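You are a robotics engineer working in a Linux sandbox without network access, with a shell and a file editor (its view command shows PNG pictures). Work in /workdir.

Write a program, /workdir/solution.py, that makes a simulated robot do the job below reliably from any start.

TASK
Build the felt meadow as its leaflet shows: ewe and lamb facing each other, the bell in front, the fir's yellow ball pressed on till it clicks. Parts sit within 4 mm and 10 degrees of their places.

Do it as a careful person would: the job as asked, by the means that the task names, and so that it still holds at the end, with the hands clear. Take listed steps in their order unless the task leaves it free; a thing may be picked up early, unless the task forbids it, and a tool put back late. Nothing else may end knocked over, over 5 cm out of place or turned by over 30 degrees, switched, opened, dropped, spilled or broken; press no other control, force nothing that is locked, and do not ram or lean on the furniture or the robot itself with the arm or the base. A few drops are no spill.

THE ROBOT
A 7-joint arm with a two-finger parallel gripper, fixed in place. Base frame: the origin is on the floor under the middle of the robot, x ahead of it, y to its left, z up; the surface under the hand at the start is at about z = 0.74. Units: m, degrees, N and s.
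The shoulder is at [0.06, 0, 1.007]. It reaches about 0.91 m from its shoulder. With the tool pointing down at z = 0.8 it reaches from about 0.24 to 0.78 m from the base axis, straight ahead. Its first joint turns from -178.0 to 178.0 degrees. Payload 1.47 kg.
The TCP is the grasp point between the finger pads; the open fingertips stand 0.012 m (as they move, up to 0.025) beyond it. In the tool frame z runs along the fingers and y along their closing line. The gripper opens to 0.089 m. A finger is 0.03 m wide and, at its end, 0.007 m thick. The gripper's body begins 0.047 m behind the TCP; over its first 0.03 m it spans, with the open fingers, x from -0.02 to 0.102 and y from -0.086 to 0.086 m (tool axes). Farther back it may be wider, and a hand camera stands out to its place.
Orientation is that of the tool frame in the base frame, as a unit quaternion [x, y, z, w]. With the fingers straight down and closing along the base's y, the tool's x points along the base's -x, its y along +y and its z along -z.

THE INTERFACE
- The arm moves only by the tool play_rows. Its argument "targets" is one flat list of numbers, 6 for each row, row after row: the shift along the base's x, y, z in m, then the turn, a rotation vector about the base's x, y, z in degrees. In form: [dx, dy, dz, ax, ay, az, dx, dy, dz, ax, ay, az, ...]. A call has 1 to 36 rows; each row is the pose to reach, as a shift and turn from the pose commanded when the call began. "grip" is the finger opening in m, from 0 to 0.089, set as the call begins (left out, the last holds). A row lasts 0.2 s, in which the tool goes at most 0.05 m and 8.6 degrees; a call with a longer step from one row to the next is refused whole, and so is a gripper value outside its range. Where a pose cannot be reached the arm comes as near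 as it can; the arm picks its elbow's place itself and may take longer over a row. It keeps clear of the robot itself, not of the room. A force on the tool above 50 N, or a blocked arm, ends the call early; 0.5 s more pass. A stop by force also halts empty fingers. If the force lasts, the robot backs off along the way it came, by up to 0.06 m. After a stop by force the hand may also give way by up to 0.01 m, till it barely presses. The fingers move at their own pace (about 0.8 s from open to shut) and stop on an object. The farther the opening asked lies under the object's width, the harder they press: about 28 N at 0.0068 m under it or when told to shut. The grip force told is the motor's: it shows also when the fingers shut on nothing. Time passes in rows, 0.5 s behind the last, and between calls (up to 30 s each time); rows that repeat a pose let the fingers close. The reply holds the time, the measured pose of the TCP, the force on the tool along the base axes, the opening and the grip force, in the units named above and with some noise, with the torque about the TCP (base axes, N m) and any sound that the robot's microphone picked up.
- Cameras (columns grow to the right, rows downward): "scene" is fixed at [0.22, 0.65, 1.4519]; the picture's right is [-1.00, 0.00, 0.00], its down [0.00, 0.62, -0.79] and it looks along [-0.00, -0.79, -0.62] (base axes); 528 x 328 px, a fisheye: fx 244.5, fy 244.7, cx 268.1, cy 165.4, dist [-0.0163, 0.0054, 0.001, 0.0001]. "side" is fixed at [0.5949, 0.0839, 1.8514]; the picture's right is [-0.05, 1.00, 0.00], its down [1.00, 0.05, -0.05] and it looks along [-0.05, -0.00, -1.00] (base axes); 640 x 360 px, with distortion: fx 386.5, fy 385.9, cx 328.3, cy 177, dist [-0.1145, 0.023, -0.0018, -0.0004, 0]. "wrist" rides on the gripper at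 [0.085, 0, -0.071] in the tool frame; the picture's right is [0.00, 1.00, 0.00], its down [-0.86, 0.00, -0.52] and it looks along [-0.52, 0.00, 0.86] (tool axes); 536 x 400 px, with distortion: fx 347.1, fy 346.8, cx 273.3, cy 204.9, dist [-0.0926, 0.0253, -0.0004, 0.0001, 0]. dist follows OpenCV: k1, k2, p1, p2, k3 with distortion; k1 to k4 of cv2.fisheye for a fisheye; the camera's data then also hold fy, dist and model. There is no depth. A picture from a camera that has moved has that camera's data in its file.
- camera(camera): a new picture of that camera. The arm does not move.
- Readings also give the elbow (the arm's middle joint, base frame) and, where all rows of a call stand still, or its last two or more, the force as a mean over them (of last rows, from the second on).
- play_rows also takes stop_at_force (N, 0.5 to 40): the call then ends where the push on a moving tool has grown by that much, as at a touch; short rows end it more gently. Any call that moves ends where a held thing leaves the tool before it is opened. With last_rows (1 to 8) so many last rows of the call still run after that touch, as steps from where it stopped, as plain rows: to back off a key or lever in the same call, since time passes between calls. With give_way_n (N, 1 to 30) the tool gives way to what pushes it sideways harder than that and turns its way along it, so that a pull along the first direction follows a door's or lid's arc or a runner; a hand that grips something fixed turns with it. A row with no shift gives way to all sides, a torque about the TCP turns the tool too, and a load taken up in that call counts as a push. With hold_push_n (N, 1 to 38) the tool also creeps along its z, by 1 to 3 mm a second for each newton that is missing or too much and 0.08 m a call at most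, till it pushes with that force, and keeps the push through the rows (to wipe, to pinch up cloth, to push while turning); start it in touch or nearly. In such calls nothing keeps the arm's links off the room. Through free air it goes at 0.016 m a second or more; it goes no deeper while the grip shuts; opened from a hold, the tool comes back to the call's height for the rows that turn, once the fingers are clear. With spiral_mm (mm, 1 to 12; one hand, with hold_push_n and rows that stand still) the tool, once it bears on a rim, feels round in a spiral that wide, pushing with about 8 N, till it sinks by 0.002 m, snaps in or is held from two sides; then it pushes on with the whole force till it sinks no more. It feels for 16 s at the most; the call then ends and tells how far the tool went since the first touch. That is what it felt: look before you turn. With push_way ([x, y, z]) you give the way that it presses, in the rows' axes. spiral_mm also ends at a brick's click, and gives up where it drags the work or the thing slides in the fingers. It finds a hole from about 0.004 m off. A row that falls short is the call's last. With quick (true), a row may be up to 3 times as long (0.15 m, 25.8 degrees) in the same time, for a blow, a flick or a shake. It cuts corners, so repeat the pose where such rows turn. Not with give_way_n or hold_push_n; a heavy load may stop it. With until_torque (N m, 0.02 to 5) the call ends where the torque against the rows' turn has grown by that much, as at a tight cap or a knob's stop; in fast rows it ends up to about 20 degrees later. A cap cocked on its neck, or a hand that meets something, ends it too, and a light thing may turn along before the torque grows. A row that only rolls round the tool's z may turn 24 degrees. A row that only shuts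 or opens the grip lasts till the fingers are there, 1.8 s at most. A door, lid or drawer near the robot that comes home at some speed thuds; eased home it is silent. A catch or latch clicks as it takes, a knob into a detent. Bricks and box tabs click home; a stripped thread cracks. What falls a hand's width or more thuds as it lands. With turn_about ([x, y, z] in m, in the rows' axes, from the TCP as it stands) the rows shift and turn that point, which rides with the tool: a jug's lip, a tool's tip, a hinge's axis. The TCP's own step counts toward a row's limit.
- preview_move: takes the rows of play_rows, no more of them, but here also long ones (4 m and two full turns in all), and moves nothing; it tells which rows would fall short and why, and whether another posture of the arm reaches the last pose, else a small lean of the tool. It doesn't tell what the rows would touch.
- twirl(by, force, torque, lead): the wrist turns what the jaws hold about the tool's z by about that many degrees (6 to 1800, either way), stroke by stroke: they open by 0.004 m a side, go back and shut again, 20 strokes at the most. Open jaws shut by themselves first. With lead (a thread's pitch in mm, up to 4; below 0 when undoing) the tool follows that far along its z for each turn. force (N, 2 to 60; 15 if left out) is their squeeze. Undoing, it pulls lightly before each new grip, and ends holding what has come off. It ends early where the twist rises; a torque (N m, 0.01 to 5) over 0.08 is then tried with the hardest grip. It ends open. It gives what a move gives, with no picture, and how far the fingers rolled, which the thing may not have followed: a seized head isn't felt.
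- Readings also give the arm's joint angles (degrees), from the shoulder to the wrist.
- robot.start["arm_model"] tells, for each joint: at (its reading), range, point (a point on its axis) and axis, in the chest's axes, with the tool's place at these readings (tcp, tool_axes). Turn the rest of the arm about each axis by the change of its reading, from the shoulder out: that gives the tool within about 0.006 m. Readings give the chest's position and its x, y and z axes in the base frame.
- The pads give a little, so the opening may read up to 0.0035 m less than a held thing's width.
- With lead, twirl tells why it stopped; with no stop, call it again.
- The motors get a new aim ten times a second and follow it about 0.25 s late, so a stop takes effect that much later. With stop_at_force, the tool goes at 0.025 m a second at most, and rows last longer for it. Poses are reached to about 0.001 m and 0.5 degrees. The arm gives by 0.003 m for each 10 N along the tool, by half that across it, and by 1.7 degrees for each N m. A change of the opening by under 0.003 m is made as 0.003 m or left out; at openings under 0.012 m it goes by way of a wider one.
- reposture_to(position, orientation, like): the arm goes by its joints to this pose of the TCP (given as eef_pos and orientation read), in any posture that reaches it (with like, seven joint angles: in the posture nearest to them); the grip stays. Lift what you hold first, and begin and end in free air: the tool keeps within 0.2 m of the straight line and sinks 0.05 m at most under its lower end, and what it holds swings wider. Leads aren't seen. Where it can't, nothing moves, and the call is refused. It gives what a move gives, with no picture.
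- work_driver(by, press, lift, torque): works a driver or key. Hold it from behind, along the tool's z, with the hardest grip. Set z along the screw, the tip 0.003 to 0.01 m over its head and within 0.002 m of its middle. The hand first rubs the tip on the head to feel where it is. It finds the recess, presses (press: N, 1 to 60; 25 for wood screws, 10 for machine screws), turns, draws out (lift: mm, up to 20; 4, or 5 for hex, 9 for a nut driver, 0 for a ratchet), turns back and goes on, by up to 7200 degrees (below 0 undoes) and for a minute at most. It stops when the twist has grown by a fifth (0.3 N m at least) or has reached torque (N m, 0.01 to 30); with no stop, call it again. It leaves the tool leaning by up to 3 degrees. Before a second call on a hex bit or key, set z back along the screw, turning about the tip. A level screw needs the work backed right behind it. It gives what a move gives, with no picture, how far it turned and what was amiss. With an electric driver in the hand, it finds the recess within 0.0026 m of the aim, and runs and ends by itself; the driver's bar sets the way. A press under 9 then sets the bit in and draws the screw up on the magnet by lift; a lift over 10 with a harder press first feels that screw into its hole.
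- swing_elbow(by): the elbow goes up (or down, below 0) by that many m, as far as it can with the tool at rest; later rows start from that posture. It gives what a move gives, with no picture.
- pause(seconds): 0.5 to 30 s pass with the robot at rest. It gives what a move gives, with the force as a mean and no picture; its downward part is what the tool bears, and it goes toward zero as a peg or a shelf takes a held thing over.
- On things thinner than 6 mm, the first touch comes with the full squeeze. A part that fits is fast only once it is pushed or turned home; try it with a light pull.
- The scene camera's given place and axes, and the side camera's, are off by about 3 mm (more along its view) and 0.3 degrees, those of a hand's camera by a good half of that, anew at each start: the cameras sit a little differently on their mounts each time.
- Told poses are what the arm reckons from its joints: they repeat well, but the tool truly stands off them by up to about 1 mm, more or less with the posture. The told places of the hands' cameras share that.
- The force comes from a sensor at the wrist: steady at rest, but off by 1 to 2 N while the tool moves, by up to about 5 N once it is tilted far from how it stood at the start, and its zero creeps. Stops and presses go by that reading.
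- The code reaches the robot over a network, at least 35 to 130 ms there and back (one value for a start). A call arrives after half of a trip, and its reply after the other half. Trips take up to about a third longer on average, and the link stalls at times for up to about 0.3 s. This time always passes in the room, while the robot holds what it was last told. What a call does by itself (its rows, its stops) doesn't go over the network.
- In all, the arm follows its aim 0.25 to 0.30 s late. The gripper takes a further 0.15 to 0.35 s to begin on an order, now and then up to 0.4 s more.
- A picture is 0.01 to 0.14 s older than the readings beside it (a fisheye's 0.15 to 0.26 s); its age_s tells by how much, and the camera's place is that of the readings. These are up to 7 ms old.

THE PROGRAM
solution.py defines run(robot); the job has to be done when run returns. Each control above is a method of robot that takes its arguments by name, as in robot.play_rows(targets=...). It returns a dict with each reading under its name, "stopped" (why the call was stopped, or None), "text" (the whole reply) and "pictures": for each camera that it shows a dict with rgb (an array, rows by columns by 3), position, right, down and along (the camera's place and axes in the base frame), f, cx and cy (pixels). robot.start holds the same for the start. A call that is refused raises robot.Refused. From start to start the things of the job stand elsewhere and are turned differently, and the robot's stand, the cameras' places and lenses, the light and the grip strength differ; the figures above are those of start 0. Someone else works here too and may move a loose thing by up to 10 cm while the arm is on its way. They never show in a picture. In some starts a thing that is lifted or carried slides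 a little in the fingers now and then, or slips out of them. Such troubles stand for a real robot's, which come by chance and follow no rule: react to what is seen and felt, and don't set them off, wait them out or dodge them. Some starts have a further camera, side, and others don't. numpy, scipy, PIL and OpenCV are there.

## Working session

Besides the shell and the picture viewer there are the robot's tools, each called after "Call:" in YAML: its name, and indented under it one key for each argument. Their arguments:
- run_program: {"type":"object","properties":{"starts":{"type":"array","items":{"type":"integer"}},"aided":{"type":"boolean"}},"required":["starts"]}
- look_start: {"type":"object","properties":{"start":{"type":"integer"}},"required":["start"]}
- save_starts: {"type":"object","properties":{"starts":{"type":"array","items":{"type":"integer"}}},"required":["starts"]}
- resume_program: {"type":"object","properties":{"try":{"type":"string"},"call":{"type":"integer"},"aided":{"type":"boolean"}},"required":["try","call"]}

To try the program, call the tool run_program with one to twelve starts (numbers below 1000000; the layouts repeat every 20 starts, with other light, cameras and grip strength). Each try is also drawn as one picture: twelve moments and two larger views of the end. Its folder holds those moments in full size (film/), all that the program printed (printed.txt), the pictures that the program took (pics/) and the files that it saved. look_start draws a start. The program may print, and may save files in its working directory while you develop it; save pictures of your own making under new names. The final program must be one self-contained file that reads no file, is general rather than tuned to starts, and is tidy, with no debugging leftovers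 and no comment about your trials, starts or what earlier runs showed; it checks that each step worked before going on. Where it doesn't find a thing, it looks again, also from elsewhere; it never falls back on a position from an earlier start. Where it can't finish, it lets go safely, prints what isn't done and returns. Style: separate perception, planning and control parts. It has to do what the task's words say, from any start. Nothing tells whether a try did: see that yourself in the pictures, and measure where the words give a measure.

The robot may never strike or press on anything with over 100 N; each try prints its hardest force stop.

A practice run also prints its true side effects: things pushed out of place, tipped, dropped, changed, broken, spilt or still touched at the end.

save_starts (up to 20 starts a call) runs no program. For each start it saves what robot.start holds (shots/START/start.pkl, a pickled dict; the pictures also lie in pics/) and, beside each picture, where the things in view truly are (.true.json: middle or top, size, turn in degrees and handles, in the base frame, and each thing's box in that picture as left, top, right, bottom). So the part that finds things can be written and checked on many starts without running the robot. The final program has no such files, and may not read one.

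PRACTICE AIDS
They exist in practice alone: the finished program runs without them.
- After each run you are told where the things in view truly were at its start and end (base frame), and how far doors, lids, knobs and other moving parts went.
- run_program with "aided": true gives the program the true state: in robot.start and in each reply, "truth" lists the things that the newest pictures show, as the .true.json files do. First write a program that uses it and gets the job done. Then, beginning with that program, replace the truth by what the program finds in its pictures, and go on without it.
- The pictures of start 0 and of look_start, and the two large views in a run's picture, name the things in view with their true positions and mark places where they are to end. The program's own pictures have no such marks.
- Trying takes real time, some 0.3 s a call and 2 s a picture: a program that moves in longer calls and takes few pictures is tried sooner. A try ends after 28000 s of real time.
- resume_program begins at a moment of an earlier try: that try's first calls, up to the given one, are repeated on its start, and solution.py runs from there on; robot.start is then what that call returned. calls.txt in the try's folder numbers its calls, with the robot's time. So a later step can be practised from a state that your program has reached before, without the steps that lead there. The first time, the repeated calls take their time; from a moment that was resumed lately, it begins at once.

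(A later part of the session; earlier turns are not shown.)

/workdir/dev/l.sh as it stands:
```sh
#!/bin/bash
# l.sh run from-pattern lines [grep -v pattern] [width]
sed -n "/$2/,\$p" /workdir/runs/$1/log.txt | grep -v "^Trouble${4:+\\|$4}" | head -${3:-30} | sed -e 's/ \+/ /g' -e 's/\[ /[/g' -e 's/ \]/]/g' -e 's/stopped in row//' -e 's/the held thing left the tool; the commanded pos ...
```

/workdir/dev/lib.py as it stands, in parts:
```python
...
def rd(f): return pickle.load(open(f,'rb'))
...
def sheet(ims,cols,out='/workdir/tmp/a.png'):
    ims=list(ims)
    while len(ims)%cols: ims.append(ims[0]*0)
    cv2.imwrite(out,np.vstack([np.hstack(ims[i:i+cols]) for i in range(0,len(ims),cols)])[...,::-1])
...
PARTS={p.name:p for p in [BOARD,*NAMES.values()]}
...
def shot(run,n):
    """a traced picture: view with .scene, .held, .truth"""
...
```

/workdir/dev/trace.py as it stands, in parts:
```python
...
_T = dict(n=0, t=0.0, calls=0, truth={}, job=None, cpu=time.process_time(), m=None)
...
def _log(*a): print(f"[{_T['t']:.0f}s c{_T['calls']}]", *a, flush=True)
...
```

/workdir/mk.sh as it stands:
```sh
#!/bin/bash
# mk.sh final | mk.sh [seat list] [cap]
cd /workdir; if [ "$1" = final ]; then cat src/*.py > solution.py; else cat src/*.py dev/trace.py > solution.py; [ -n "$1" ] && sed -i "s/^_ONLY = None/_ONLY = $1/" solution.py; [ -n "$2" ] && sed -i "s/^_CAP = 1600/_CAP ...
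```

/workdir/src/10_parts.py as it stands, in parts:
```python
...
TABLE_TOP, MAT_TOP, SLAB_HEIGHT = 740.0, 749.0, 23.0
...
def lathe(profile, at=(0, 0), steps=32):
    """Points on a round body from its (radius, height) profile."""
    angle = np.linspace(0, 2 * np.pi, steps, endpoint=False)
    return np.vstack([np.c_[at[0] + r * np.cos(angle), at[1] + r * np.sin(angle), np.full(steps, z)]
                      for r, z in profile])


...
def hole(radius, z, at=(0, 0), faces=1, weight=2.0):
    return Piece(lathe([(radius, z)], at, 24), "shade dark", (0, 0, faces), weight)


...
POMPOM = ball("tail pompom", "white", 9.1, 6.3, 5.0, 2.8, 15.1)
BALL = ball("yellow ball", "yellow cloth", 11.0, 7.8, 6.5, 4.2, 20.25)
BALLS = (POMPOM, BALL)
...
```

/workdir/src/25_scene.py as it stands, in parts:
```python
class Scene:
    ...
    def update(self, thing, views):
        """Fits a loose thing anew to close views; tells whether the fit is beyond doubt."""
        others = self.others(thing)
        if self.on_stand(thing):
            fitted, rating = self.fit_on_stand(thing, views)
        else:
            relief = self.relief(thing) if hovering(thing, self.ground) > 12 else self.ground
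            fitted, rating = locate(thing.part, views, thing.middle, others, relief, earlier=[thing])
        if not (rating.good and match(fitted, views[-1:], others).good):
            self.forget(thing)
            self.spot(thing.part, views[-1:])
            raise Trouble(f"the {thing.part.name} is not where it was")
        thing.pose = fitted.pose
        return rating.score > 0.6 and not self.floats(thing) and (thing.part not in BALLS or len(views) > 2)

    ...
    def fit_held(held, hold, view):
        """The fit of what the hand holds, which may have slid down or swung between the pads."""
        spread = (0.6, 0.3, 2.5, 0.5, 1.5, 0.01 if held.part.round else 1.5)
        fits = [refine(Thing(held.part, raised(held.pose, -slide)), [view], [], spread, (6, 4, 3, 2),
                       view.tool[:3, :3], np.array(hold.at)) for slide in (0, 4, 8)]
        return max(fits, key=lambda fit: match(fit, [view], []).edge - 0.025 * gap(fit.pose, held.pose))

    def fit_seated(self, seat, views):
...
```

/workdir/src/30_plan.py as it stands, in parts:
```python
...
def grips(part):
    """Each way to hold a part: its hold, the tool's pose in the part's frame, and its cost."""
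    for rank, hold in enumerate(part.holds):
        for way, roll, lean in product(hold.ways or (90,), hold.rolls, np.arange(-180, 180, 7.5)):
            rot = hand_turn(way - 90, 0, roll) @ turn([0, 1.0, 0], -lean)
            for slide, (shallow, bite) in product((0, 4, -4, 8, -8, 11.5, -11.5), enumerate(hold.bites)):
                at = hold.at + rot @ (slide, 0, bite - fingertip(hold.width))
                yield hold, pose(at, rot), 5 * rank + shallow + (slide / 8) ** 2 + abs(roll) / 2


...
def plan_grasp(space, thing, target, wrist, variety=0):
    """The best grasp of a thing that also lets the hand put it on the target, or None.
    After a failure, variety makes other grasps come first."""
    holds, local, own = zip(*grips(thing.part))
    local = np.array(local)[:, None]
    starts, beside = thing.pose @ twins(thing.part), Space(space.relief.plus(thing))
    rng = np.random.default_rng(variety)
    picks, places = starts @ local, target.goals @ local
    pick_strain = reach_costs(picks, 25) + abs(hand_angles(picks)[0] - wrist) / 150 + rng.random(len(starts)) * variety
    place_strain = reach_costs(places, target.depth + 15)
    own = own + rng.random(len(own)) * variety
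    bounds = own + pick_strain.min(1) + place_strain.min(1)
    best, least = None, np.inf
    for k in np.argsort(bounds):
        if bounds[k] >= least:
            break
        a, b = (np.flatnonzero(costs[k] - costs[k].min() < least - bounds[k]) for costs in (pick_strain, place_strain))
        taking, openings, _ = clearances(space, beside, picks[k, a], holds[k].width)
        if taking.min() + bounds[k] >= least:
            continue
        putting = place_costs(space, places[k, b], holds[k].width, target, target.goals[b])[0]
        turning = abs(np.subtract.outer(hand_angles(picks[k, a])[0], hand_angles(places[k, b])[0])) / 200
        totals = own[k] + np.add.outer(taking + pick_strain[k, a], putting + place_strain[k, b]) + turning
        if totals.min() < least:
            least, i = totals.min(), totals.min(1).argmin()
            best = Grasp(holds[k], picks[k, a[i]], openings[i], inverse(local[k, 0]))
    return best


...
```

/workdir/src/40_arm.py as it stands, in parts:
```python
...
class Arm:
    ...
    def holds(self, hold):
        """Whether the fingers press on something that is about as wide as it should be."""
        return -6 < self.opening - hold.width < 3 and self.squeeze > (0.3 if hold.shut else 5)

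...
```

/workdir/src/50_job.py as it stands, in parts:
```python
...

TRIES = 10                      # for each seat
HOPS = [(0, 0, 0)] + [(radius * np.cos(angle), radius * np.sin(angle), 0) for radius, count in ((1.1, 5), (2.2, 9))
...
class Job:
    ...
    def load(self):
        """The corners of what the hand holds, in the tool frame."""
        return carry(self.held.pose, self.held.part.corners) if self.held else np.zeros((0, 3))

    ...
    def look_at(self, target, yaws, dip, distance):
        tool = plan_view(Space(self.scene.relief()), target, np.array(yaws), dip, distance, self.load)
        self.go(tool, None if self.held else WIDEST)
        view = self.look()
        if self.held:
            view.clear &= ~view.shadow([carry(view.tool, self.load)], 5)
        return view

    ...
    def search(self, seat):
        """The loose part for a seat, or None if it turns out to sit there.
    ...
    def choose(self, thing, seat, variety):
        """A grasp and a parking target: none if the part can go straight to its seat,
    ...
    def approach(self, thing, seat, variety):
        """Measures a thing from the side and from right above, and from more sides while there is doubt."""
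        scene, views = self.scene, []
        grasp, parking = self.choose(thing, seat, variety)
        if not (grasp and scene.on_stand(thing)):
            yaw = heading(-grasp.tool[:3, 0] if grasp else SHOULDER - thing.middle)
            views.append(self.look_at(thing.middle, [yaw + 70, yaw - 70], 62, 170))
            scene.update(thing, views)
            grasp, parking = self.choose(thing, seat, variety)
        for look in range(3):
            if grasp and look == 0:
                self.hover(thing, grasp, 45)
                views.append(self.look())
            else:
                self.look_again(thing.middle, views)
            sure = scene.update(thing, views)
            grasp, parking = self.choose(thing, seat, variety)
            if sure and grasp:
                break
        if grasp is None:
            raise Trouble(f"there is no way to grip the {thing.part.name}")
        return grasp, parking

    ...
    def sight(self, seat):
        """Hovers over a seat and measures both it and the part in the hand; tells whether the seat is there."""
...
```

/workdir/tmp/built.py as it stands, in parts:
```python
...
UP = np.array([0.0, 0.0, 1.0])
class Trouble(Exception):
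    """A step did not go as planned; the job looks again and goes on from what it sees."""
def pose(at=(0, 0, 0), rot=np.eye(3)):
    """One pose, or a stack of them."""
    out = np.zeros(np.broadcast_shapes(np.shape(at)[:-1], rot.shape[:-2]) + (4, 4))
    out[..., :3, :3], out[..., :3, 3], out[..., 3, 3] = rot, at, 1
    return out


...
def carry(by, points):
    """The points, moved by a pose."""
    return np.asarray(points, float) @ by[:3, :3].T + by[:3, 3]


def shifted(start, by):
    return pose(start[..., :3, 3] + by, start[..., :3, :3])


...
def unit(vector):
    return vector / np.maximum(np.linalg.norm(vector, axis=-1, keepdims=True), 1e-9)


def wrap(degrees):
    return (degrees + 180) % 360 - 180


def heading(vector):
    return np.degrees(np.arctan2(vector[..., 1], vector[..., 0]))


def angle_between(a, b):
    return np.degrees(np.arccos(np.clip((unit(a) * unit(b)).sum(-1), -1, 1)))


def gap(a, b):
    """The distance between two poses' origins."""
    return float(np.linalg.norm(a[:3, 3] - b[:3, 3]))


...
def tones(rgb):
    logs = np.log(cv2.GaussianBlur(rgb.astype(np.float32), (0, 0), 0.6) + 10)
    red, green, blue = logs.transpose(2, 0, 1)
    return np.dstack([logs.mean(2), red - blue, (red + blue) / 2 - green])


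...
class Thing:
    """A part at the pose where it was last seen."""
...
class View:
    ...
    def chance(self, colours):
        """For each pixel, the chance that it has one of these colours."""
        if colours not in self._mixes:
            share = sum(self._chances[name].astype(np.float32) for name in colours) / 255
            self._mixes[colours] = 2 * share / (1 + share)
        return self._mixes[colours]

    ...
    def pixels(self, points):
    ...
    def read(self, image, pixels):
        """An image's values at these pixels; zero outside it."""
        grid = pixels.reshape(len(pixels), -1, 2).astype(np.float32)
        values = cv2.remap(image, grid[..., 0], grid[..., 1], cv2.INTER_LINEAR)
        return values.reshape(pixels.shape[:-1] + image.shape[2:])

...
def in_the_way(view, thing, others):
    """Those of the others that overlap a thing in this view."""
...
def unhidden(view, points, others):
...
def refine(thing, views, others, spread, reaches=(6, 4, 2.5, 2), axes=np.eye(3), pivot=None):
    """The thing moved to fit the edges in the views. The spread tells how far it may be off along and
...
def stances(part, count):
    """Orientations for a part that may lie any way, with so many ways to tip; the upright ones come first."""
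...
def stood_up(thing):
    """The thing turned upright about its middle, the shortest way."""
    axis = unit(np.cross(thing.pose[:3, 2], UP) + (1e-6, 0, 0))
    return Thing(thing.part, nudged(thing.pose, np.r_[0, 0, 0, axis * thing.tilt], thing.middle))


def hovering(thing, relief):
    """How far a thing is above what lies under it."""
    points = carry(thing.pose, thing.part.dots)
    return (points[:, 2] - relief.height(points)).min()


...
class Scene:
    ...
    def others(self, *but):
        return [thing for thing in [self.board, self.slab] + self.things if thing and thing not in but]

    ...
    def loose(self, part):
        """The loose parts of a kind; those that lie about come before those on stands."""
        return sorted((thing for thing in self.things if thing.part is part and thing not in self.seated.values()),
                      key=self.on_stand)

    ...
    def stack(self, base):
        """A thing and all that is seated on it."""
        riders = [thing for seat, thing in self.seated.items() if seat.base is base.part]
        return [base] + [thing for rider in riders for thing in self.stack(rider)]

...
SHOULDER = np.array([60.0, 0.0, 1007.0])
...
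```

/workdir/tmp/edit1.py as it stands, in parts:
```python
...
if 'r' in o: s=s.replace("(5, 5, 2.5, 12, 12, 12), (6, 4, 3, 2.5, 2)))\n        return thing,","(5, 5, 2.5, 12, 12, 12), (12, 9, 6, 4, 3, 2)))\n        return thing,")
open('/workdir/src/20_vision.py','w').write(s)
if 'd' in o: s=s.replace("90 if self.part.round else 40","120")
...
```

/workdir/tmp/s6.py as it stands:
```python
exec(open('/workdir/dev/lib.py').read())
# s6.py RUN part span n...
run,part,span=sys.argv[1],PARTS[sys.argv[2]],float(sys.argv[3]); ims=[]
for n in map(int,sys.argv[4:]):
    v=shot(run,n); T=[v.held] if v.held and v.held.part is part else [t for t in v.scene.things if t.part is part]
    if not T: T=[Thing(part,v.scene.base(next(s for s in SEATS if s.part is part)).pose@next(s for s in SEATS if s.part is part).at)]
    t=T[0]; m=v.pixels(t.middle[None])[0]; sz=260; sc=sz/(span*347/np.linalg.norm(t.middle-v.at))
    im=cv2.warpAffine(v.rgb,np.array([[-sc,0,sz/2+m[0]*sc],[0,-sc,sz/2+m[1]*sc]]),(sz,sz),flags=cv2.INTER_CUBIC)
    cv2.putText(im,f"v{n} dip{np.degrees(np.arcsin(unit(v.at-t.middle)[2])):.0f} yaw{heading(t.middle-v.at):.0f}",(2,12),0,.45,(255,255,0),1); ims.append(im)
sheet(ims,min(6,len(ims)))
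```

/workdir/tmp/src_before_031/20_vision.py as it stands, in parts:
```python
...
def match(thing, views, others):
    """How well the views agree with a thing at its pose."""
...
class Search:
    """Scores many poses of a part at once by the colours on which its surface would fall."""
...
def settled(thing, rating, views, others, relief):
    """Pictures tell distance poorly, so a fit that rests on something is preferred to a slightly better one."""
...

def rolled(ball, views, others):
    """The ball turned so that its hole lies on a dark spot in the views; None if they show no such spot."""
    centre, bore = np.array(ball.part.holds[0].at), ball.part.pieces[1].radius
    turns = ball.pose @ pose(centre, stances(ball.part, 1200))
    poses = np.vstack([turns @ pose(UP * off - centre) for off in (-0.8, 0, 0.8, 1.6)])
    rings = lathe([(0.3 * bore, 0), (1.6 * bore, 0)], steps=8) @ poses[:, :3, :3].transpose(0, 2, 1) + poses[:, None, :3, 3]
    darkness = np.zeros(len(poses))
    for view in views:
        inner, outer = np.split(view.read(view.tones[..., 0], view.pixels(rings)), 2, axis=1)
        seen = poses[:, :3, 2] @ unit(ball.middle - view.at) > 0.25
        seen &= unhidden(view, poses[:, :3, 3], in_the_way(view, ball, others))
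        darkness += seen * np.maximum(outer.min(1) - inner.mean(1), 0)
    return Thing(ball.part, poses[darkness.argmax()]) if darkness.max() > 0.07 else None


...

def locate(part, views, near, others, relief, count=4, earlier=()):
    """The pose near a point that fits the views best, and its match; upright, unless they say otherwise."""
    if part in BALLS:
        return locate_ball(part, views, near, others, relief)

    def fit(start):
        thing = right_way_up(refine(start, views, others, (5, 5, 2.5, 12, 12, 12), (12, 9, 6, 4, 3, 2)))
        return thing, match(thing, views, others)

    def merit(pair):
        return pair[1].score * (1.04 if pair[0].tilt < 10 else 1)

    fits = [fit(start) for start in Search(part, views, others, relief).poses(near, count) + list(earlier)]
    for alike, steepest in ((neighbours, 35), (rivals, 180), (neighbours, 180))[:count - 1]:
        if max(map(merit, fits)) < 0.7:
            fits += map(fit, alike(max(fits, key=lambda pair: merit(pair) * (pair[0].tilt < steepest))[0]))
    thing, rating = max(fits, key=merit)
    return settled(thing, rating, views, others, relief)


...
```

```bash
cd /workdir && grep -n "yellow ball" runs/033_start113/log.txt | head -1; dev/l.sh 033_start113 "update yellow ball" 75 "" 130
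```

```text
128:[745s c469]   v78 update yellow ball False d[ 0.5 -0.2 -0. ] tilt0 m1.00/0.96/1.00 
[745s c469] v78 update yellow ball False d[0.5 -0.2 -0.] tilt0 m1.00/0.96/1.00 
[748s c472] v79 update yellow ball False d[-0.2 0.1 0.] tilt0 m1.00/0.97/0.97 m1.00/0.98/0.98 
[754s c475] v80 update yellow ball True d[0.2 0.2 0.1] tilt0 m1.00/0.98/0.96 m1.00/0.97/0.95 
[766s c483] TAKE yellow ball h0 at[4. 0. 21.4] ang[44.9 -7.5 0.] w20.4 gf1.5
[768s c484] STOP  5: LEFT
[768s c484] raise  5: LEFT
[780s c492] v83 update yellow ball False d[-0.1 0.3 -0.1] tilt167 m1.00/0.88/0.93 
[785s c495] v84 update yellow ball False d[0.1 -0.1 0.1] tilt167 m1.00/0.89/0.92 m1.00/0.92/0.88 
[792s c498] v85 update yellow ball True d[0.1 0. 0.] tilt167 m1.00/0.92/0.88 m1.00/0.84/0.89 
[809s c507] TAKE yellow ball h0 at[4. 0. 23.4] ang[27.9 -32. 0.5] w20.8 gf0.9
[819s c511] PARKED
[824s c514] v86 update yellow ball False d[-0.2 -1. -0.5] tilt105 m1.00/0.93/0.82 
[830s c517] v87 update yellow ball False d[0.2 0. 0.1] tilt104 m1.00/0.94/0.83 m1.00/0.99/0.81 
[837s c518] UNWOUND
[842s c521] v88 update yellow ball True d[0.2 0. -0.1] tilt105 m1.00/0.99/0.83 m1.00/0.99/0.85 
[855s c529] NOHOLD w20.4 gf0.0 for 22.0
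[856s c530] raise the grip on the yellow ball is not as planned [step, take]
[863s c534] v89 update yellow ball False d[-0.1 -0.1 -0.1] tilt112 m1.00/0.98/0.86 
[869s c537] v90 update yellow ball False d[0.1 -0.2 -0.1] tilt110 m1.00/0.99/0.84 m1.00/0.94/0.85 
[878s c540] v91 update yellow ball True d[-0.2 0.4 -0.2] tilt110 m1.00/0.95/0.84 m1.00/0.86/0.78 
[891s c548] TAKE yellow ball h0 at[-4. 0. 23.4] ang[-64.7 -57.3 2.5] w20.4 gf1.6
[897s c549] UNWOUND
[905s c553] PARKED
[910s c556] v92 update yellow ball False d[-2.1 2.9 -4.7] tilt0 m1.00/0.97/0.96 
[914s c559] v93 update yellow ball False d[0.1 0.2 0.] tilt0 m1.00/0.97/0.96 m1.00/0.97/0.96 
[920s c562] v94 update yellow ball True d[0.1 0. 0.] tilt0 m1.00/0.97/0.96 m1.00/0.96/0.97 
[931s c568] STOP  1: LEFT
[931s c568] raise  1: LEFT
[937s c571] HEARD : thud
[937s c572] v95 update yellow ball False d[-2.6 -46.3 -0.] tilt0 m1.00/0.99/0.83 
[940s c575] v96 update yellow ball False d[1.1 0.9 1.5] tilt0 m1.00/0.99/0.82 m1.00/0.99/0.88 
[946s c578] v97 update yellow ball False d[0.3 0.4 0.8] tilt0 m1.00/0.98/0.89 m0.98/0.92/0.94 
[954s c580] v98 update yellow ball True d[1.3 0.7 -0.5] tilt75 m1.00/0.94/0.89 m1.00/0.97/0.85 
[969s c587] TAKE yellow ball h0 at[-11.5 0. 23.4] ang[32.4 -0.6 18.6] w20.4 gf0.1
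[978s c591] PARKED
[982s c592] UNWOUND
[986s c595] v99 update yellow ball False d[-0.8 -44.5 1.4] tilt0 m1.00/0.98/0.92 
[990s c598] v100 update yellow ball False d[0. 0.3 0.] tilt0 m1.00/0.98/0.91 m1.00/0.99/0.90 
[996s c601] v101 update yellow ball True d[0. 0.3 0.1] tilt0 m1.00/0.98/0.90 m1.00/0.94/0.88 
[1009s c608] TAKE yellow ball h0 at[-11.5 0. 18.6] ang[-9.3 -15. 0.] w20.0 gf0.7
[1013s c610] NOHOLD w20.0 gf0.3 for 22.0
[1013s c610] raise the yellow ball is not in the hand as planned [step, put, sight]
[1022s c615] PARKED
[1027s c618] v102 update yellow ball False d[-0.3 0.6 0.6] tilt0 m1.00/0.96/1.00 
[1030s c621] v103 update yellow ball False d[-0. -0.2 0.] tilt0 m1.00/0.96/0.98 m1.00/0.97/0.98 
[1036s c624] v104 update yellow ball True d[0. -0.1 0.] tilt0 m1.00/0.97/0.99 m1.00/0.95/0.97 
[1047s c631] TAKE yellow ball h0 at[4. 0. 21.4] ang[-88.5 -7.5 -0.] w20.8 gf1.4
[1049s c632] STOP  7: LEFT
[1049s c632] raise  7: LEFT
[1055s c635] HEARD : thud
[1064s c640] v107 update yellow ball False d[-5.1 -7.7 -0.9] tilt168 m1.00/0.88/0.93 
[1071s c643] v108 update yellow ball False d[0. -0.2 -0.1] tilt169 m1.00/0.88/0.91 m1.00/0.85/0.83 
[1077s c644] UNWOUND
[1084s c647] v109 update yellow ball True d[0. -0.1 0.] tilt168 m1.00/0.85/0.83 m1.00/0.82/0.86 
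[1104s c655] TAKE yellow ball h0 at[-4. 0. 23.4] ang[-68.4 -48.4 7.1] w20.8 gf1.5
[1113s c659] PARKED
[1119s c660] UNWOUND
[1122s c663] v110 update yellow ball False d[-0.2 -1. -2.] tilt97 m1.00/0.98/0.88 
[1128s c666] v111 update yellow ball False d[0.1 0.2 0.] tilt96 m1.00/0.98/0.88 m1.00/0.99/0.88 
[1134s c667] UNWOUND
[1140s c670] v112 update yellow ball True d[0.2 0.1 -0.3] tilt108 m1.00/0.99/0.87 m1.00/0.99/0.91 
[1156s c676] NOHOLD w26.8 gf5.0 for 22.0
[1157s c677] raise the grip on the yellow ball is not as planned [step, take]
[1158s c678] raise the yellow ball could not be put in its place [<module>, run, run, build, fill]
Stopped: the yellow ball could not be put in its place
Not done: yellow ball
[1158s c678] END cpu 93
```

```bash
cd /workdir && python - <<'E'
import pickle
for k,(j,q) in enumerate(pickle.load(open('tmp/balls.pkl','rb'))):
    if k in (9,17,18,29,74,75,76,77,78,79): print(k,j,q[:3,3].round())
E
cat > tmp/e.py <<'E'
thing=scene.loose(POMPOM)[0]
y0=heading(SHOULDER-thing.middle)
for dip,dist in ((45,170),(36,190)):
  for a in (-120,-60,0,60,120):
    v=job.look_at(thing.middle,[y0+a],dip,dist); w=thing.middle-v.at
    _log('v',_T['n'],'yaw',round(wrap(heading(w)-y0)),'dip',round(np.degrees(np.arcsin(-unit(w)[2]))),'dist',round(np.linalg.norm(w)))
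E
python dev/resume.py 033_start108 51 tmp/e.py 2000
```

```text
9 ('033_start108', 51, 'tail pompom', 0) [ 92. 544. 742.]
17 ('033_start108', 85, 'tail pompom', 0) [302. 292. 764.]
18 ('033_start108', 97, 'tail pompom', 0) [490. 512. 741.]
29 ('033_start113', 96, 'yellow ball', 75) [395. 375. 751.]
74 ('023_start3', 33, 'yellow ball', 76) [287. 272. 749.]
75 ('023_start3', 37, 'yellow ball', 84) [287. 272. 748.]
76 ('023_start3', 41, 'yellow ball', 83) [287. 272. 749.]
77 ('023_start3', 45, 'yellow ball', 78) [287. 272. 749.]
78 ('023_start3', 49, 'yellow ball', 84) [287. 272. 749.]
79 ('023_start3', 53, 'yellow ball', 83) [287. 272. 749.]
picture call 262
```

Call:
resume_program:
  try: "033_start108"
  call: 261

```text
start 108: the program ran to its end; ended at 442 s after 20 calls; force stops 0; side effects: none; picture: runs/037_start108/film.png
truly, at the start (base frame, m): meadow slab middle [0.46, 0.346, 0.761], turned -45.0 degrees; black leg middle [0.302, 0.292, 0.779], turned -45.0 degrees; black leg middle [0.333, 0.261, 0.779], turned -45.0 degrees; ewe body middle [0.267, 0.648, 0.785], turned 171.0 degrees; ewe head middle [0.358, 0.557, 0.763], turned 10.0 degrees; bell collar middle [0.294, 0.492, 0.76], turned -35.0 degrees; tail pompom middle [0.093, 0.543, 0.748], turned 38.0 degrees; brown leg middle [0.374, 0.22, 0.774], turned -45.0 degrees; brown leg middle [0.405, 0.189, 0.774], turned -45.0 degrees; brown leg middle [0.436, 0.158, 0.774], turned -45.0 degrees; brown leg middle [0.467, 0.127, 0.774], turned -45.0 degrees; lamb body middle [0.513, 0.015, 0.775], turned -89.0 degrees; lamb head middle [0.184, 0.434, 0.761], turned -119.0 degrees; fir trunk middle [0.566, 0.127, 0.816], turned -45.0 degrees; largest fir tier middle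 [0.675, 0.124, 0.759], turned -45.0 degrees; large fir tier middle [0.675, 0.244, 0.759], turned -45.0 degrees
truly, at the end (base frame, m): meadow slab middle [0.46, 0.347, 0.761], turned -45.0 degrees; black leg middle [0.417, 0.399, 0.785], turned -44.0 degrees; ewe body middle [0.41, 0.424, 0.838], turned -45.0 degrees; ewe head middle [0.358, 0.557, 0.763], turned 10.0 degrees; bell collar middle [0.294, 0.492, 0.76], turned -35.0 degrees; tail pompom middle [0.093, 0.543, 0.748], turned 38.0 degrees; lamb body middle [0.458, 0.292, 0.818], turned 135.0 degrees; lamb head middle [0.184, 0.434, 0.761], turned -119.0 degrees; fir trunk middle [0.566, 0.127, 0.816], turned -45.0 degrees; largest fir tier middle [0.675, 0.124, 0.759], turned -45.0 degrees; large fir tier middle [0.675, 0.244, 0.759], turned -45.0 degrees; small fir tier middle [0.75, 0.144, 0.759], turned 22.0 degrees; smallest fir tier middle [0.605, 0.172, 0.759], turned 89.0 degrees; felt top ball middle [0.612, 0.1, 0.758], turned -121.0 degrees; yellow t-shirt middle [0.067, 0.651, 0.769], its own corners (two of the hem, then the upper outer ends) [[0.05, 0.59, 0.742], [0.011, 0.644, 0.742], [-0.005, 0.697, 0.744], [0.103, 0.653, 0.741]], the middle of its top edge [0.023, 0.694, 0.767], 21% lying open; folded yellow t-shirt middle [0.082, 0.684, 0.455], turned -44.0 degrees
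[442s c20] END cpu 2
```

```bash
cd /workdir && cat runs/037_start108/log.txt; python tmp/s6.py 037_start108 "tail pompom" 40 1 2 3 4 5 6 7 8 9 10
```

```text
[413s c2] v 1 yaw -121 dip 45 dist 209
[416s c4] v 2 yaw -61 dip 45 dist 209
[419s c6] v 3 yaw -1 dip 53 dist 210
[421s c8] v 4 yaw 59 dip 45 dist 209
[424s c10] v 5 yaw 119 dip 45 dist 209
[432s c12] v 6 yaw -121 dip 36 dist 233
[434s c14] v 7 yaw -61 dip 36 dist 233
[437s c16] v 8 yaw -13 dip 44 dist 233
[439s c18] v 9 yaw 47 dip 45 dist 234
[442s c20] v 10 yaw 119 dip 44 dist 233
[442s c20] END cpu 2
```

View /workdir/tmp/a.png

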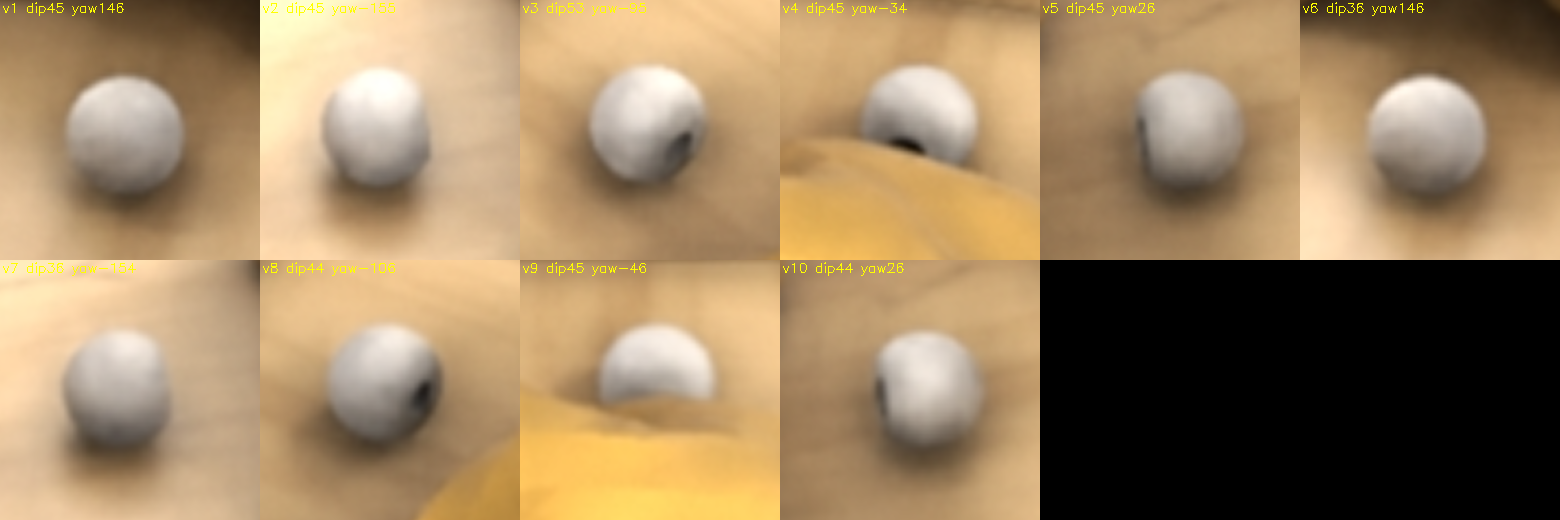

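```bash
cd /workdir && cat > tmp/h3.py <<'E'
exec(open('/workdir/dev/lib.py').read())
from multiprocessing import Pool
B=[(j[0],[j[1]+k for k in range(3)],j[2],q) for j,q in rd('/workdir/tmp/balls.pkl')]
for ns in ([1,2,4,5],[1,2,3,5],[6,7,9,10],[1,2,5],[6,8,10]): B.append(('037_start108',ns,'tail pompom',None))
TRUE=set([9,*range(10,17),25,26,27,32,33,44,45,46,50,51,52,53,55,*range(57,65),66,73,80,81,82,83,84])
def sc(ball,views,others):
    centre, bore = np.array(ball.part.holds[0].at), ball.part.pieces[1].radius
    turns = ball.pose @ pose(centre, stances(ball.part, 1200))
    poses = np.vstack([turns @ pose(UP * off - centre) for off in (-0.8, 0, 0.8, 1.6)])
    rings = lathe([(0.3 * bore, 0), (1.6 * bore, 0)], steps=8) @ poses[:, :3, :3].transpose(0, 2, 1) + poses[:, None, :3, 3]
    D=np.zeros((4,len(poses)))
    for view in views:
        px=view.pixels(rings)
        inner, outer = np.split(view.read(view.tones[..., 0], px), 2, axis=1)
        col=view.read(view.chance(ball.part.colours),px)[:,8:].mean(1)
        face=poses[:, :3, 2] @ unit(ball.middle - view.at)
        seen = (face > 0.25) & unhidden(view, poses[:, :3, 3], in_the_way(view, ball, others))
        c=outer.min(1)-inner.mean(1); c2=np.sort(outer,1)[:,1]-inner.mean(1)
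        D[0]+=seen*np.maximum(c,0); D[1]+=seen*np.maximum(c,0)*col; D[2]+=seen*np.maximum(c2,0)*col; D[3]+=seen*np.where(c>0,c*col,np.maximum(c,-0.05)*(face-.25)*2)
    return D.max(1),[round(float(angle_between(poses[k,:3,2],UP))) for k in D.argmax(1)]
def one(k):
    run,ns,name,q=B[k]; V=[shot(run,n) for n in ns]; s=V[-1].scene; part=PARTS[name]; t=s.loose(part)[0]; others=s.others(t)
    ball=Thing(part,q) if q is not None else refine(stood_up(t),V,others,(5,5,2.5,0.01,0.01,0.01),(6,4,3,2.5,2))
    d,tl=sc(ball,V,others); return k,name[:4],k in TRUE,d,tl,hovering(ball,s.ground)
with Pool(4) as p: R=p.map(one,range(len(B)))
for r in sorted(R,key=lambda r:r[3][1]):
    if r[3][0]>0.02 or r[2]: print(*r[:5],f"{r[5]:.1f}")
E
python tmp/h3.py
```

```text
83 tail True [0.   0.   0.02 0.  ] [0, 0, 103, 0] 2.0
9 tail True [0.   0.   0.02 0.  ] [98, 98, 101, 0] 1.6
3 yell False [0.02 0.01 0.04 0.  ] [94, 94, 135, 0] -0.0
82 tail True [0.1  0.04 0.07 0.01] [98, 103, 103, 98] 1.7
81 tail True [0.13 0.04 0.08 0.04] [89, 98, 101, 93] 1.7
75 yell False [0.16 0.05 0.33 0.05] [73, 73, 107, 73] -0.7
76 yell False [0.12 0.05 0.28 0.05] [76, 86, 97, 86] -0.4
74 yell False [0.15 0.06 0.28 0.06] [79, 84, 95, 84] -0.2
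77 yell False [0.26 0.09 0.27 0.09] [73, 73, 96, 73] -0.4
79 yell False [0.2  0.1  0.17 0.1 ] [88, 88, 80, 88] -0.5
29 yell False [0.22 0.1  0.19 0.1 ] [76, 86, 84, 86] 2.2
84 tail True [0.45 0.11 0.14 0.11] [98, 98, 103, 98] 1.8
78 yell False [0.25 0.13 0.16 0.13] [79, 79, 77, 79] -0.5
33 yell True [0.26 0.14 0.17 0.14] [105, 105, 105, 105] 3.4
80 tail True [0.81 0.29 0.36 0.29] [85, 87, 98, 87] 1.8
53 yell True [0.52 0.46 0.53 0.46] [99, 99, 94, 99] 2.4
52 yell True [0.6  0.57 0.64 0.57] [98, 90, 90, 90] 1.9
57 yell True [1.08 0.98 1.36 0.98] [108, 108, 98, 108] 3.6
26 yell True [1.24 0.98 1.02 0.98] [114, 105, 105, 105] 3.2
27 yell True [1.52 1.25 1.31 1.25] [126, 126, 125, 126] 2.2
15 tail True [1.74 1.74 1.8  1.74] [121, 121, 121, 121] 1.6
16 tail True [1.89 1.89 2.   1.89] [135, 135, 140, 135] 1.8
58 yell True [2.95 2.14 2.48 2.14] [148, 144, 148, 144] -17.2
11 tail True [2.37 2.36 2.55 2.36] [137, 137, 137, 137] 2.0
10 tail True [2.41 2.4  2.56 2.4 ] [135, 135, 133, 135] 1.4
51 yell True [2.56 2.55 2.64 2.55] [161, 161, 153, 153] 3.1
12 tail True [2.7  2.69 2.83 2.69] [136, 136, 133, 136] 2.0
14 tail True [2.77 2.76 2.8  2.76] [135, 135, 135, 135] 1.8
13 tail True [2.88 2.87 2.92 2.87] [134, 134, 138, 134] 2.4
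60 yell True [3.05 2.88 3.14 2.88] [148, 148, 139, 148] 3.0
63 yell True [3.07 2.9  3.16 2.9 ] [146, 146, 134, 146] 3.0
62 yell True [3.1  2.92 3.22 2.92] [141, 141, 136, 141] 2.9
64 yell True [3.11 3.   3.25 3.  ] [142, 142, 139, 142] 3.1
61 yell True [3.21 3.17 3.35 3.17] [139, 136, 136, 136] 3.2
59 yell True [3.25 3.2  3.28 3.2 ] [148, 148, 144, 148] 2.8
45 yell True [3.9  3.28 3.47 3.28] [152, 152, 152, 152] -18.8
44 yell True [3.54 3.45 3.68 3.45] [167, 167, 162, 167] 3.7
66 yell True [4.06 4.   4.16 4.  ] [151, 151, 151, 151] 4.2
73 yell True [4.5  4.3  4.38 4.3 ] [171, 171, 171, 171] 3.8
46 yell True [4.56 4.55 4.69 4.55] [168, 168, 161, 168] 3.3
50 yell True [4.9  4.88 4.97 4.88] [154, 154, 151, 154] 4.0
32 yell True [5.   4.94 4.98 4.94] [173, 174, 180, 174] 3.2
25 yell True [4.96 4.94 4.98 4.94] [170, 170, 170, 170] 3.3
55 yell True [5.06 5.04 5.14 5.04] [158, 158, 160, 158] 4.6
```

```bash
cd /workdir && python - <<'E'
s=open('tmp/h3.py').read()
a=s.index('def sc('); b=s.index('def one(')
s=s[:a]+'''def sc(ball,views,others):
    centre, bore = np.array(ball.part.holds[0].at), ball.part.pieces[1].radius
    turns = ball.pose @ pose(centre, stances(ball.part, 1200))
    poses = np.vstack([turns @ pose(UP * off - centre) for off in (-0.8, 0, 0.8)])
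    rings = lathe([(0.4 * bore, 0)], steps=8) @ poses[:, :3, :3].transpose(0, 2, 1) + poses[:, None, :3, 3]
    D=np.zeros((4,len(poses))); c0=carry(ball.pose,centre); R=ball.part.holds[0].width/2
    for view in views:
        px=view.pixels(rings); m=view.pixels(c0[None])[0]; r=R*view.focal[0]/np.linalg.norm(c0-view.at)
        face=poses[:, :3, 2] @ unit(ball.middle - view.at)
        seen = (face > 0.15) & unhidden(view, poses[:, :3, 3], in_the_way(view, ball, others))
        L=view.tones[...,0]; yy,xx=np.mgrid[:400,:536]; x,y=(xx-m[0])/r,(yy-m[1])/r; rr=np.hypot(x,y); ins=rr<0.88
        A=np.stack([x*0+1,x,y,x*x,x*y,y*y],-1); w=np.ones(ins.sum())
        for _ in range(4):
            co=np.linalg.lstsq(A[ins]*w[:,None],L[ins]*w,rcond=None)[0]; e=L[ins]-A[ins]@co; w=1/np.sqrt(1+(e/0.08)**2)
        res=np.float32((A@co-L)*ins)
        D[0]+=seen*view.read(res,px).mean(1)
        k=int(2.4*bore/R*r)|1; K=cv2.getStructuringElement(cv2.MORPH_ELLIPSE,(k,k))
        bh=cv2.morphologyEx(L,cv2.MORPH_BLACKHAT,K); D[1]+=seen*view.read(bh,px).mean(1)
        D[2]+=seen*view.read(np.minimum(bh,np.maximum(res,0)),px).mean(1)
        D[3]=np.maximum(D[3],seen*view.read(np.minimum(bh,np.maximum(res,0)),px).mean(1))
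    return D.max(1),[round(float(angle_between(poses[k,:3,2],UP))) for k in D.argmax(1)]
'''+s[b:]
s=s[:s.index('for r in sorted')]+'''
R=sorted(R,key=lambda r:r[3][2]); F=[r for r in R if not r[2]]; T=[r for r in R if r[2]]
for r in F[-16:]+T[:14]: print(*r[:5],f"{r[5]:.1f}")
'''
open('tmp/h4.py','w').write(s)
E
python tmp/h4.py
```

```text
41 yell False [0.11 0.46 0.11 0.08] [73, 73, 73, 69] -0.5
3 yell False [0.13 0.27 0.12 0.07] [118, 83, 118, 97] -0.0
72 yell False [0.12 0.48 0.12 0.07] [73, 71, 73, 71] -0.6
67 yell False [0.12 0.38 0.12 0.12] [79, 76, 79, 74] 0.4
38 yell False [0.13 0.45 0.13 0.09] [86, 86, 86, 71] -0.4
71 yell False [0.14 0.57 0.14 0.08] [98, 80, 98, 75] -0.0
47 yell False [0.23 0.65 0.23 0.12] [84, 82, 84, 84] 0.3
79 yell False [0.32 0.75 0.27 0.2 ] [96, 96, 101, 74] -0.5
78 yell False [0.31 0.76 0.27 0.19] [98, 100, 98, 81] -0.5
76 yell False [0.39 1.07 0.39 0.39] [69, 71, 69, 69] -0.4
77 yell False [0.4  1.13 0.41 0.41] [73, 73, 73, 73] -0.4
74 yell False [0.41 1.06 0.41 0.41] [71, 73, 71, 71] -0.2
75 yell False [0.42 1.02 0.42 0.42] [75, 75, 75, 75] -0.7
49 yell False [0.45 0.69 0.45 0.26] [109, 109, 109, 113] -18.6
30 yell False [0.47 0.66 0.47 0.47] [87, 87, 87, 87] 0.9
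29 yell False [0.72 1.12 0.72 0.72] [81, 81, 81, 81] 2.2
83 tail True [0.25 0.2  0.18 0.18] [96, 74, 96, 96] 2.0
82 tail True [0.35 0.42 0.31 0.28] [96, 93, 103, 103] 1.7
9 tail True [0.45 0.45 0.38 0.24] [102, 95, 100, 95] 1.6
33 yell True [0.42 0.45 0.42 0.42] [100, 94, 100, 100] 3.4
81 tail True [0.58 0.7  0.57 0.43] [86, 81, 86, 83] 1.7
53 yell True [0.67 1.57 0.66 0.66] [86, 105, 86, 86] 2.4
52 yell True [0.7  1.51 0.67 0.67] [95, 103, 70, 70] 1.9
84 tail True [0.86 1.03 0.84 0.6 ] [98, 95, 98, 88] 1.8
80 tail True [0.95 1.06 0.87 0.78] [101, 101, 101, 93] 1.8
26 yell True [1.44 1.51 1.43 1.07] [105, 105, 105, 102] 3.2
57 yell True [1.63 1.67 1.62 0.97] [103, 100, 100, 94] 3.6
27 yell True [1.66 1.75 1.66 1.08] [113, 113, 113, 115] 2.2
15 tail True [1.84 1.78 1.78 0.97] [121, 121, 121, 100] 1.6
16 tail True [2.21 2.06 2.05 1.42] [143, 135, 135, 129] 1.8
```

```bash
cd /workdir && python - <<'E'
import re,glob,collections
D=collections.defaultdict(list)
for f in glob.glob('runs/033_*/log.txt')+glob.glob('runs/023_*/log.txt'):
    name=None
    for l in open(f):
        m=re.search(r'TAKE (.*) h\d',l)
        if m: name=m[1]
        m=re.search(r'v(\d+) held .* m([\d.]+)/([\d.]+)/([\d.]+)',l)
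        if m: D[name].append((float(m[4]),f.split('/')[1][:3]+'_'+f.split('start')[1].split('/')[0]+':'+m[1]))
for k,v in D.items(): v.sort(); print(k,len(v),v[:4],v[len(v)//2][0])
E
```

```text
black leg 40 [(0.84, '033_118:17'), (0.86, '033_113:20'), (0.87, '033_103:21'), (0.87, '033_108:20')] 0.94
brown leg 40 [(0.64, '033_116:26'), (0.66, '033_101:26'), (0.68, '033_118:26'), (0.7, '033_108:23')] 0.79
ewe's body 13 [(0.48, '033_103:37'), (0.74, '033_110:36'), (0.76, '033_101:36'), (0.84, '033_100:36')] 0.85
lamb's body 11 [(0.26, '033_101:40'), (0.47, '033_108:49'), (0.48, '033_108:40'), (0.54, '033_111:43')] 0.57
tail pompom 12 [(0.06, '033_108:55'), (0.38, '033_110:45'), (0.41, '033_116:48'), (0.51, '033_113:45')] 0.57
collar 9 [(0.69, '033_116:51'), (0.72, '033_110:48'), (0.74, '033_118:65'), (0.76, '033_111:51')] 0.77
ewe's head 9 [(0.47, '033_117:52'), (0.64, '033_101:52'), (0.83, '033_111:57'), (0.83, '033_113:52')] 0.87
lamb's head 9 [(0.6, '033_113:57'), (0.65, '033_110:56'), (0.66, '033_100:78'), (0.68, '033_117:56')] 0.86
trunk 18 [(0.74, '023_18:11'), (0.75, '023_1:11'), (0.75, '033_117:59'), (0.76, '023_0:11')] 0.78
largest tier 9 [(0.77, '033_116:67'), (0.79, '033_113:64'), (0.84, '033_101:67'), (0.86, '033_111:68')] 0.88
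large tier 9 [(0.74, '033_113:68'), (0.76, '033_116:73'), (0.8, '033_101:71'), (0.85, '033_111:74')] 0.86
small tier 9 [(0.64, '033_118:88'), (0.66, '033_111:78'), (0.67, '033_116:77'), (0.73, '033_113:72')] 0.75
smallest tier 9 [(0.76, '033_111:82'), (0.83, '033_113:76'), (0.83, '033_116:81'), (0.86, '033_118:92')] 0.87
yellow ball 26 [(0.39, '023_17:59'), (0.4, '023_3:17'), (0.42, '023_2:16'), (0.45, '023_0:46')] 0.54
```

```bash
cd /workdir && python - <<'E'
p='src/20_vision.py'; s=open(p).read()
a=s.index('def rolled('); b=s.index('def locate(part')
s=s[:a]+'''def dimples(view, ball):
    """How much darker each pixel of a ball is than smooth shading would make it."""
    hold, out = ball.part.holds[0], np.zeros(view.clear.shape, np.float32)
    centre = carry(ball.pose, hold.at)
    spots = (np.indices(view.size).T - view.pixels(centre)) / view.focal * np.linalg.norm(centre - view.at)
    inside = view.clear & (np.linalg.norm(spots, axis=2) < 0.44 * hold.width)
    if inside.sum() > 30:
        (x, y), light, weights = spots[inside].T, view.tones[inside, 0], np.ones(inside.sum())
        terms = np.c_[weights, x, y, x * x, x * y, y * y]
        for _ in range(4):
            out[inside] = terms @ np.linalg.lstsq(terms * weights[:, None], light * weights, rcond=None)[0] - light
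            weights = 1 / np.hypot(1, out[inside] / 0.08)
    return out


def shows_hole(view, ball, poses, others):
    """Whether the view would show the ball's hole in each of these poses."""
    facing = poses[:, :3, 2] @ unit(ball.middle - view.at) > 0.15
    return facing & unhidden(view, poses[:, :3, 3], in_the_way(view, ball, others))


def rolled(ball, views, others, darkest):
    """The ball turned so that its hole lies on a spot that is at least so dark; None if the views show none."""
    centre, bore = np.array(ball.part.holds[0].at), ball.part.pieces[1].radius
    turns = ball.pose @ pose(centre, stances(ball.part, 1200))
    poses = np.vstack([turns @ pose(UP * off - centre) for off in (-0.8, 0, 0.8)])
    rings = lathe([(0.4 * bore, 0)], steps=8) @ poses[:, :3, :3].transpose(0, 2, 1) + poses[:, None, :3, 3]
    darkness = sum(shows_hole(view, ball, poses, others) * view.read(dimples(view, ball), view.pixels(rings)).mean(1)
                   for view in views)
    return Thing(ball.part, poses[darkness.argmax()]) if darkness.max() > darkest else None


def locate_ball(part, views, near, others, relief, earlier):
    """A ball stands upright unless its hole shows, or it was laid down with the hole out of sight.
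    One that has rolled off its flat side lies higher, and then a faint spot will do for the hole."""
    start = Search(part, views, others, relief).poses(near, 1)[0]
    ball = refine(stood_up(start), views, others, (5, 5, 2.5, 0.01, 0.01, 0.01), (6, 4, 3, 2.5, 2))
    tipped = rolled(ball, views, others, 1.0 if -2 < hovering(ball, relief) < 0.7 else 0.24)
    for known in earlier if tipped is None else ():
        same = known.tilt > 45 and np.linalg.norm(known.middle - ball.middle) < 8
        if same and not any(shows_hole(view, known, known.pose[None], others)[0] for view in views):
            tipped = Thing(part, shifted(known.pose, ball.middle - known.middle))
    if tipped:
        ball = refine(tipped, views, others, (2, 2, 2, 5, 5, 5), (3, 2.5, 2))
    return settled(ball, match(ball, views, others), views, others, relief)


'''+s[b:]
s=s.replace("return locate_ball(part, views, near, others, relief)","return locate_ball(part, views, near, others, relief, earlier)")
open(p,'w').write(s)

p='src/25_scene.py'; s=open(p).read()
s=s.replace(" and (thing.part not in BALLS or len(views) > 2)","")
s=s.replace('''which may have slid down or swung between the pads."""''','''which may have slid or swung between the pads."""''')
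s=s.replace('''        return max(fits, key=lambda fit: match(fit, [view], []).edge - 0.025 * gap(fit.pose, held.pose))
''','''        best = max(fits, key=lambda fit: match(fit, [view], []).edge - 0.025 * gap(fit.pose, held.pose))
        if match(best, [view], []).edge < 0.15:
            raise Trouble(f"the {held.part.name} has shifted in the hand")
        return best
''')
open(p,'w').write(s)

p='src/50_job.py'; s=open(p).read()
s=s.replace('''            grasp, parking = self.choose(thing, seat, variety)
        for look in range(3):''','''            grasp, parking = self.choose(thing, seat, variety)
        for aside in (-120, -40, 40, 120) if thing.part in BALLS else ():
            views.append(self.look_at(thing.middle, [heading(SHOULDER - thing.middle) + aside], 45, 170))
        for look in range(3):''')
s=s.replace('''        """Measures a thing from the side and from right above, and from more sides while there is doubt."""''',
'''        """Measures a thing from the side and from right above, and from more sides while there is doubt.
        A ball is seen from low down all round, since its hole may point any way."""''')
s=s.replace("TRIES = 10  ","TRIES = 16  ")
open(p,'w').write(s)

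p='src/30_plan.py'; s=open(p).read()
s=s.replace("5 * rank + shallow + (slide / 8) ** 2 + abs(roll) / 2","5 * rank + shallow + (slide / (5 if hold.shut else 8)) ** 2 + abs(roll) / 2")
s=s.replace("    rng = np.random.default_rng(variety)\n","    rng, whim = np.random.default_rng(variety), min(variety, 3)\n")
s=s.replace("rng.random(len(starts)) * variety","rng.random(len(starts)) * whim").replace("rng.random(len(own)) * variety","rng.random(len(own)) * whim")
open(p,'w').write(s)
E
cat > tmp/h5.py <<'E'
exec(open('/workdir/tmp/h3.py').read().split('def sc(')[0])
def one(k):
    run,ns,name,q=B[k]; V=[shot(run,n) for n in ns]; s=V[-1].scene; part=PARTS[name]; t=s.loose(part)[0]; others=s.others(t)
    b,m=locate(part,V,t.middle,others,s.ground); return k,name[:4],k in TRUE,round(b.tilt),round(m.score,2)
with Pool(4) as p: R=p.map(one,range(len(B)))
print([r for r in R if r[2]!=(r[3]>40)]); print([r[3] for r in R if r[2]])
E
python tmp/h5.py
```

```text
[(29, 'yell', False, 71, np.float64(0.87)), (30, 'yell', False, 89, np.float64(0.87)), (49, 'yell', False, 106, np.float64(0.86))]
[90, 134, 138, 135, 137, 136, 120, 138, 168, 103, 110, 168, 95, 167, 152, 168, 168, 152, 92, 92, 168, 94, 135, 136, 136, 135, 136, 136, 136, 150, 171, 91, 83, 97, 91, 91]
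```

```bash
cd /workdir && cat > tmp/h6.py <<'E'
exec(open('/workdir/tmp/h3.py').read().split('def sc(')[0])
ims=[]
for k in (29,30,49):
    run,ns,name,q=B[k]; V=[shot(run,n) for n in ns]; s=V[-1].scene; part=PARTS[name]; t=s.loose(part)[0]; others=s.others(t)
    b,m=locate(part,V,t.middle,others,s.ground)
    for v in V:
        c=carry(b.pose,part.holds[0].at); mm=v.pixels(c[None])[0]; sz=150; sc=sz/(40*347/np.linalg.norm(c-v.at))
        im=cv2.warpAffine(v.rgb,np.array([[-sc,0,sz/2+mm[0]*sc],[0,-sc,sz/2+mm[1]*sc]]),(sz,sz),flags=cv2.INTER_CUBIC); ims.append(im)
sheet(ims,9)
E
python tmp/h6.py
```

```text
(no output)
```

View /workdir/tmp/a.png

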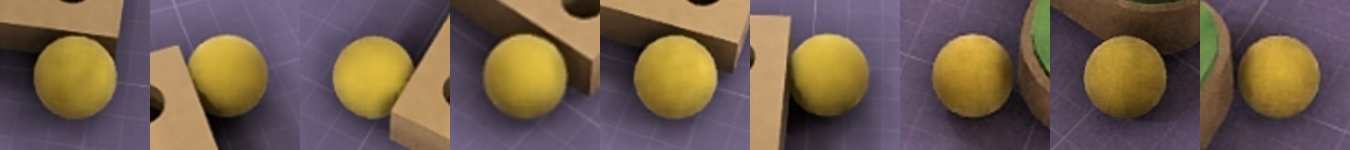

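```bash
cd /workdir && python - <<'E'
p='src/20_vision.py'; s=open(p).read()
s=s.replace('''    tipped = rolled(ball, views, others, 1.0 if -2 < hovering(ball, relief) < 0.7 else 0.24)
''','''    stands = any(-2 < ball.pose[2, 3] - level < 0.8 for level in (TABLE_TOP, MAT_TOP, MAT_TOP + SLAB_HEIGHT))
    tipped = rolled(ball, views, others, 1.0 if stands else 0.6 if part is BALL else 0.24)
''')
open(p,'w').write(s)
E
python tmp/h5.py; ./mk.sh; python dev/lint.py
```

```text
[(29, 'yell', False, 71, np.float64(0.87)), (33, 'yell', True, 0, np.float64(0.7))]
[90, 134, 138, 135, 137, 136, 120, 138, 168, 103, 110, 168, 0, 167, 152, 168, 168, 152, 92, 92, 168, 94, 135, 136, 136, 135, 136, 136, 136, 150, 171, 91, 83, 97, 91, 91]
2134 solution.py
Traceback (most recent call last):
  File "/workdir/dev/lint.py", line 2, in <module>
    src=open(sys.argv[1]).read(); tree=ast.parse(src)
             ~~~~~~~~^^^
IndexError: list index out of range
```

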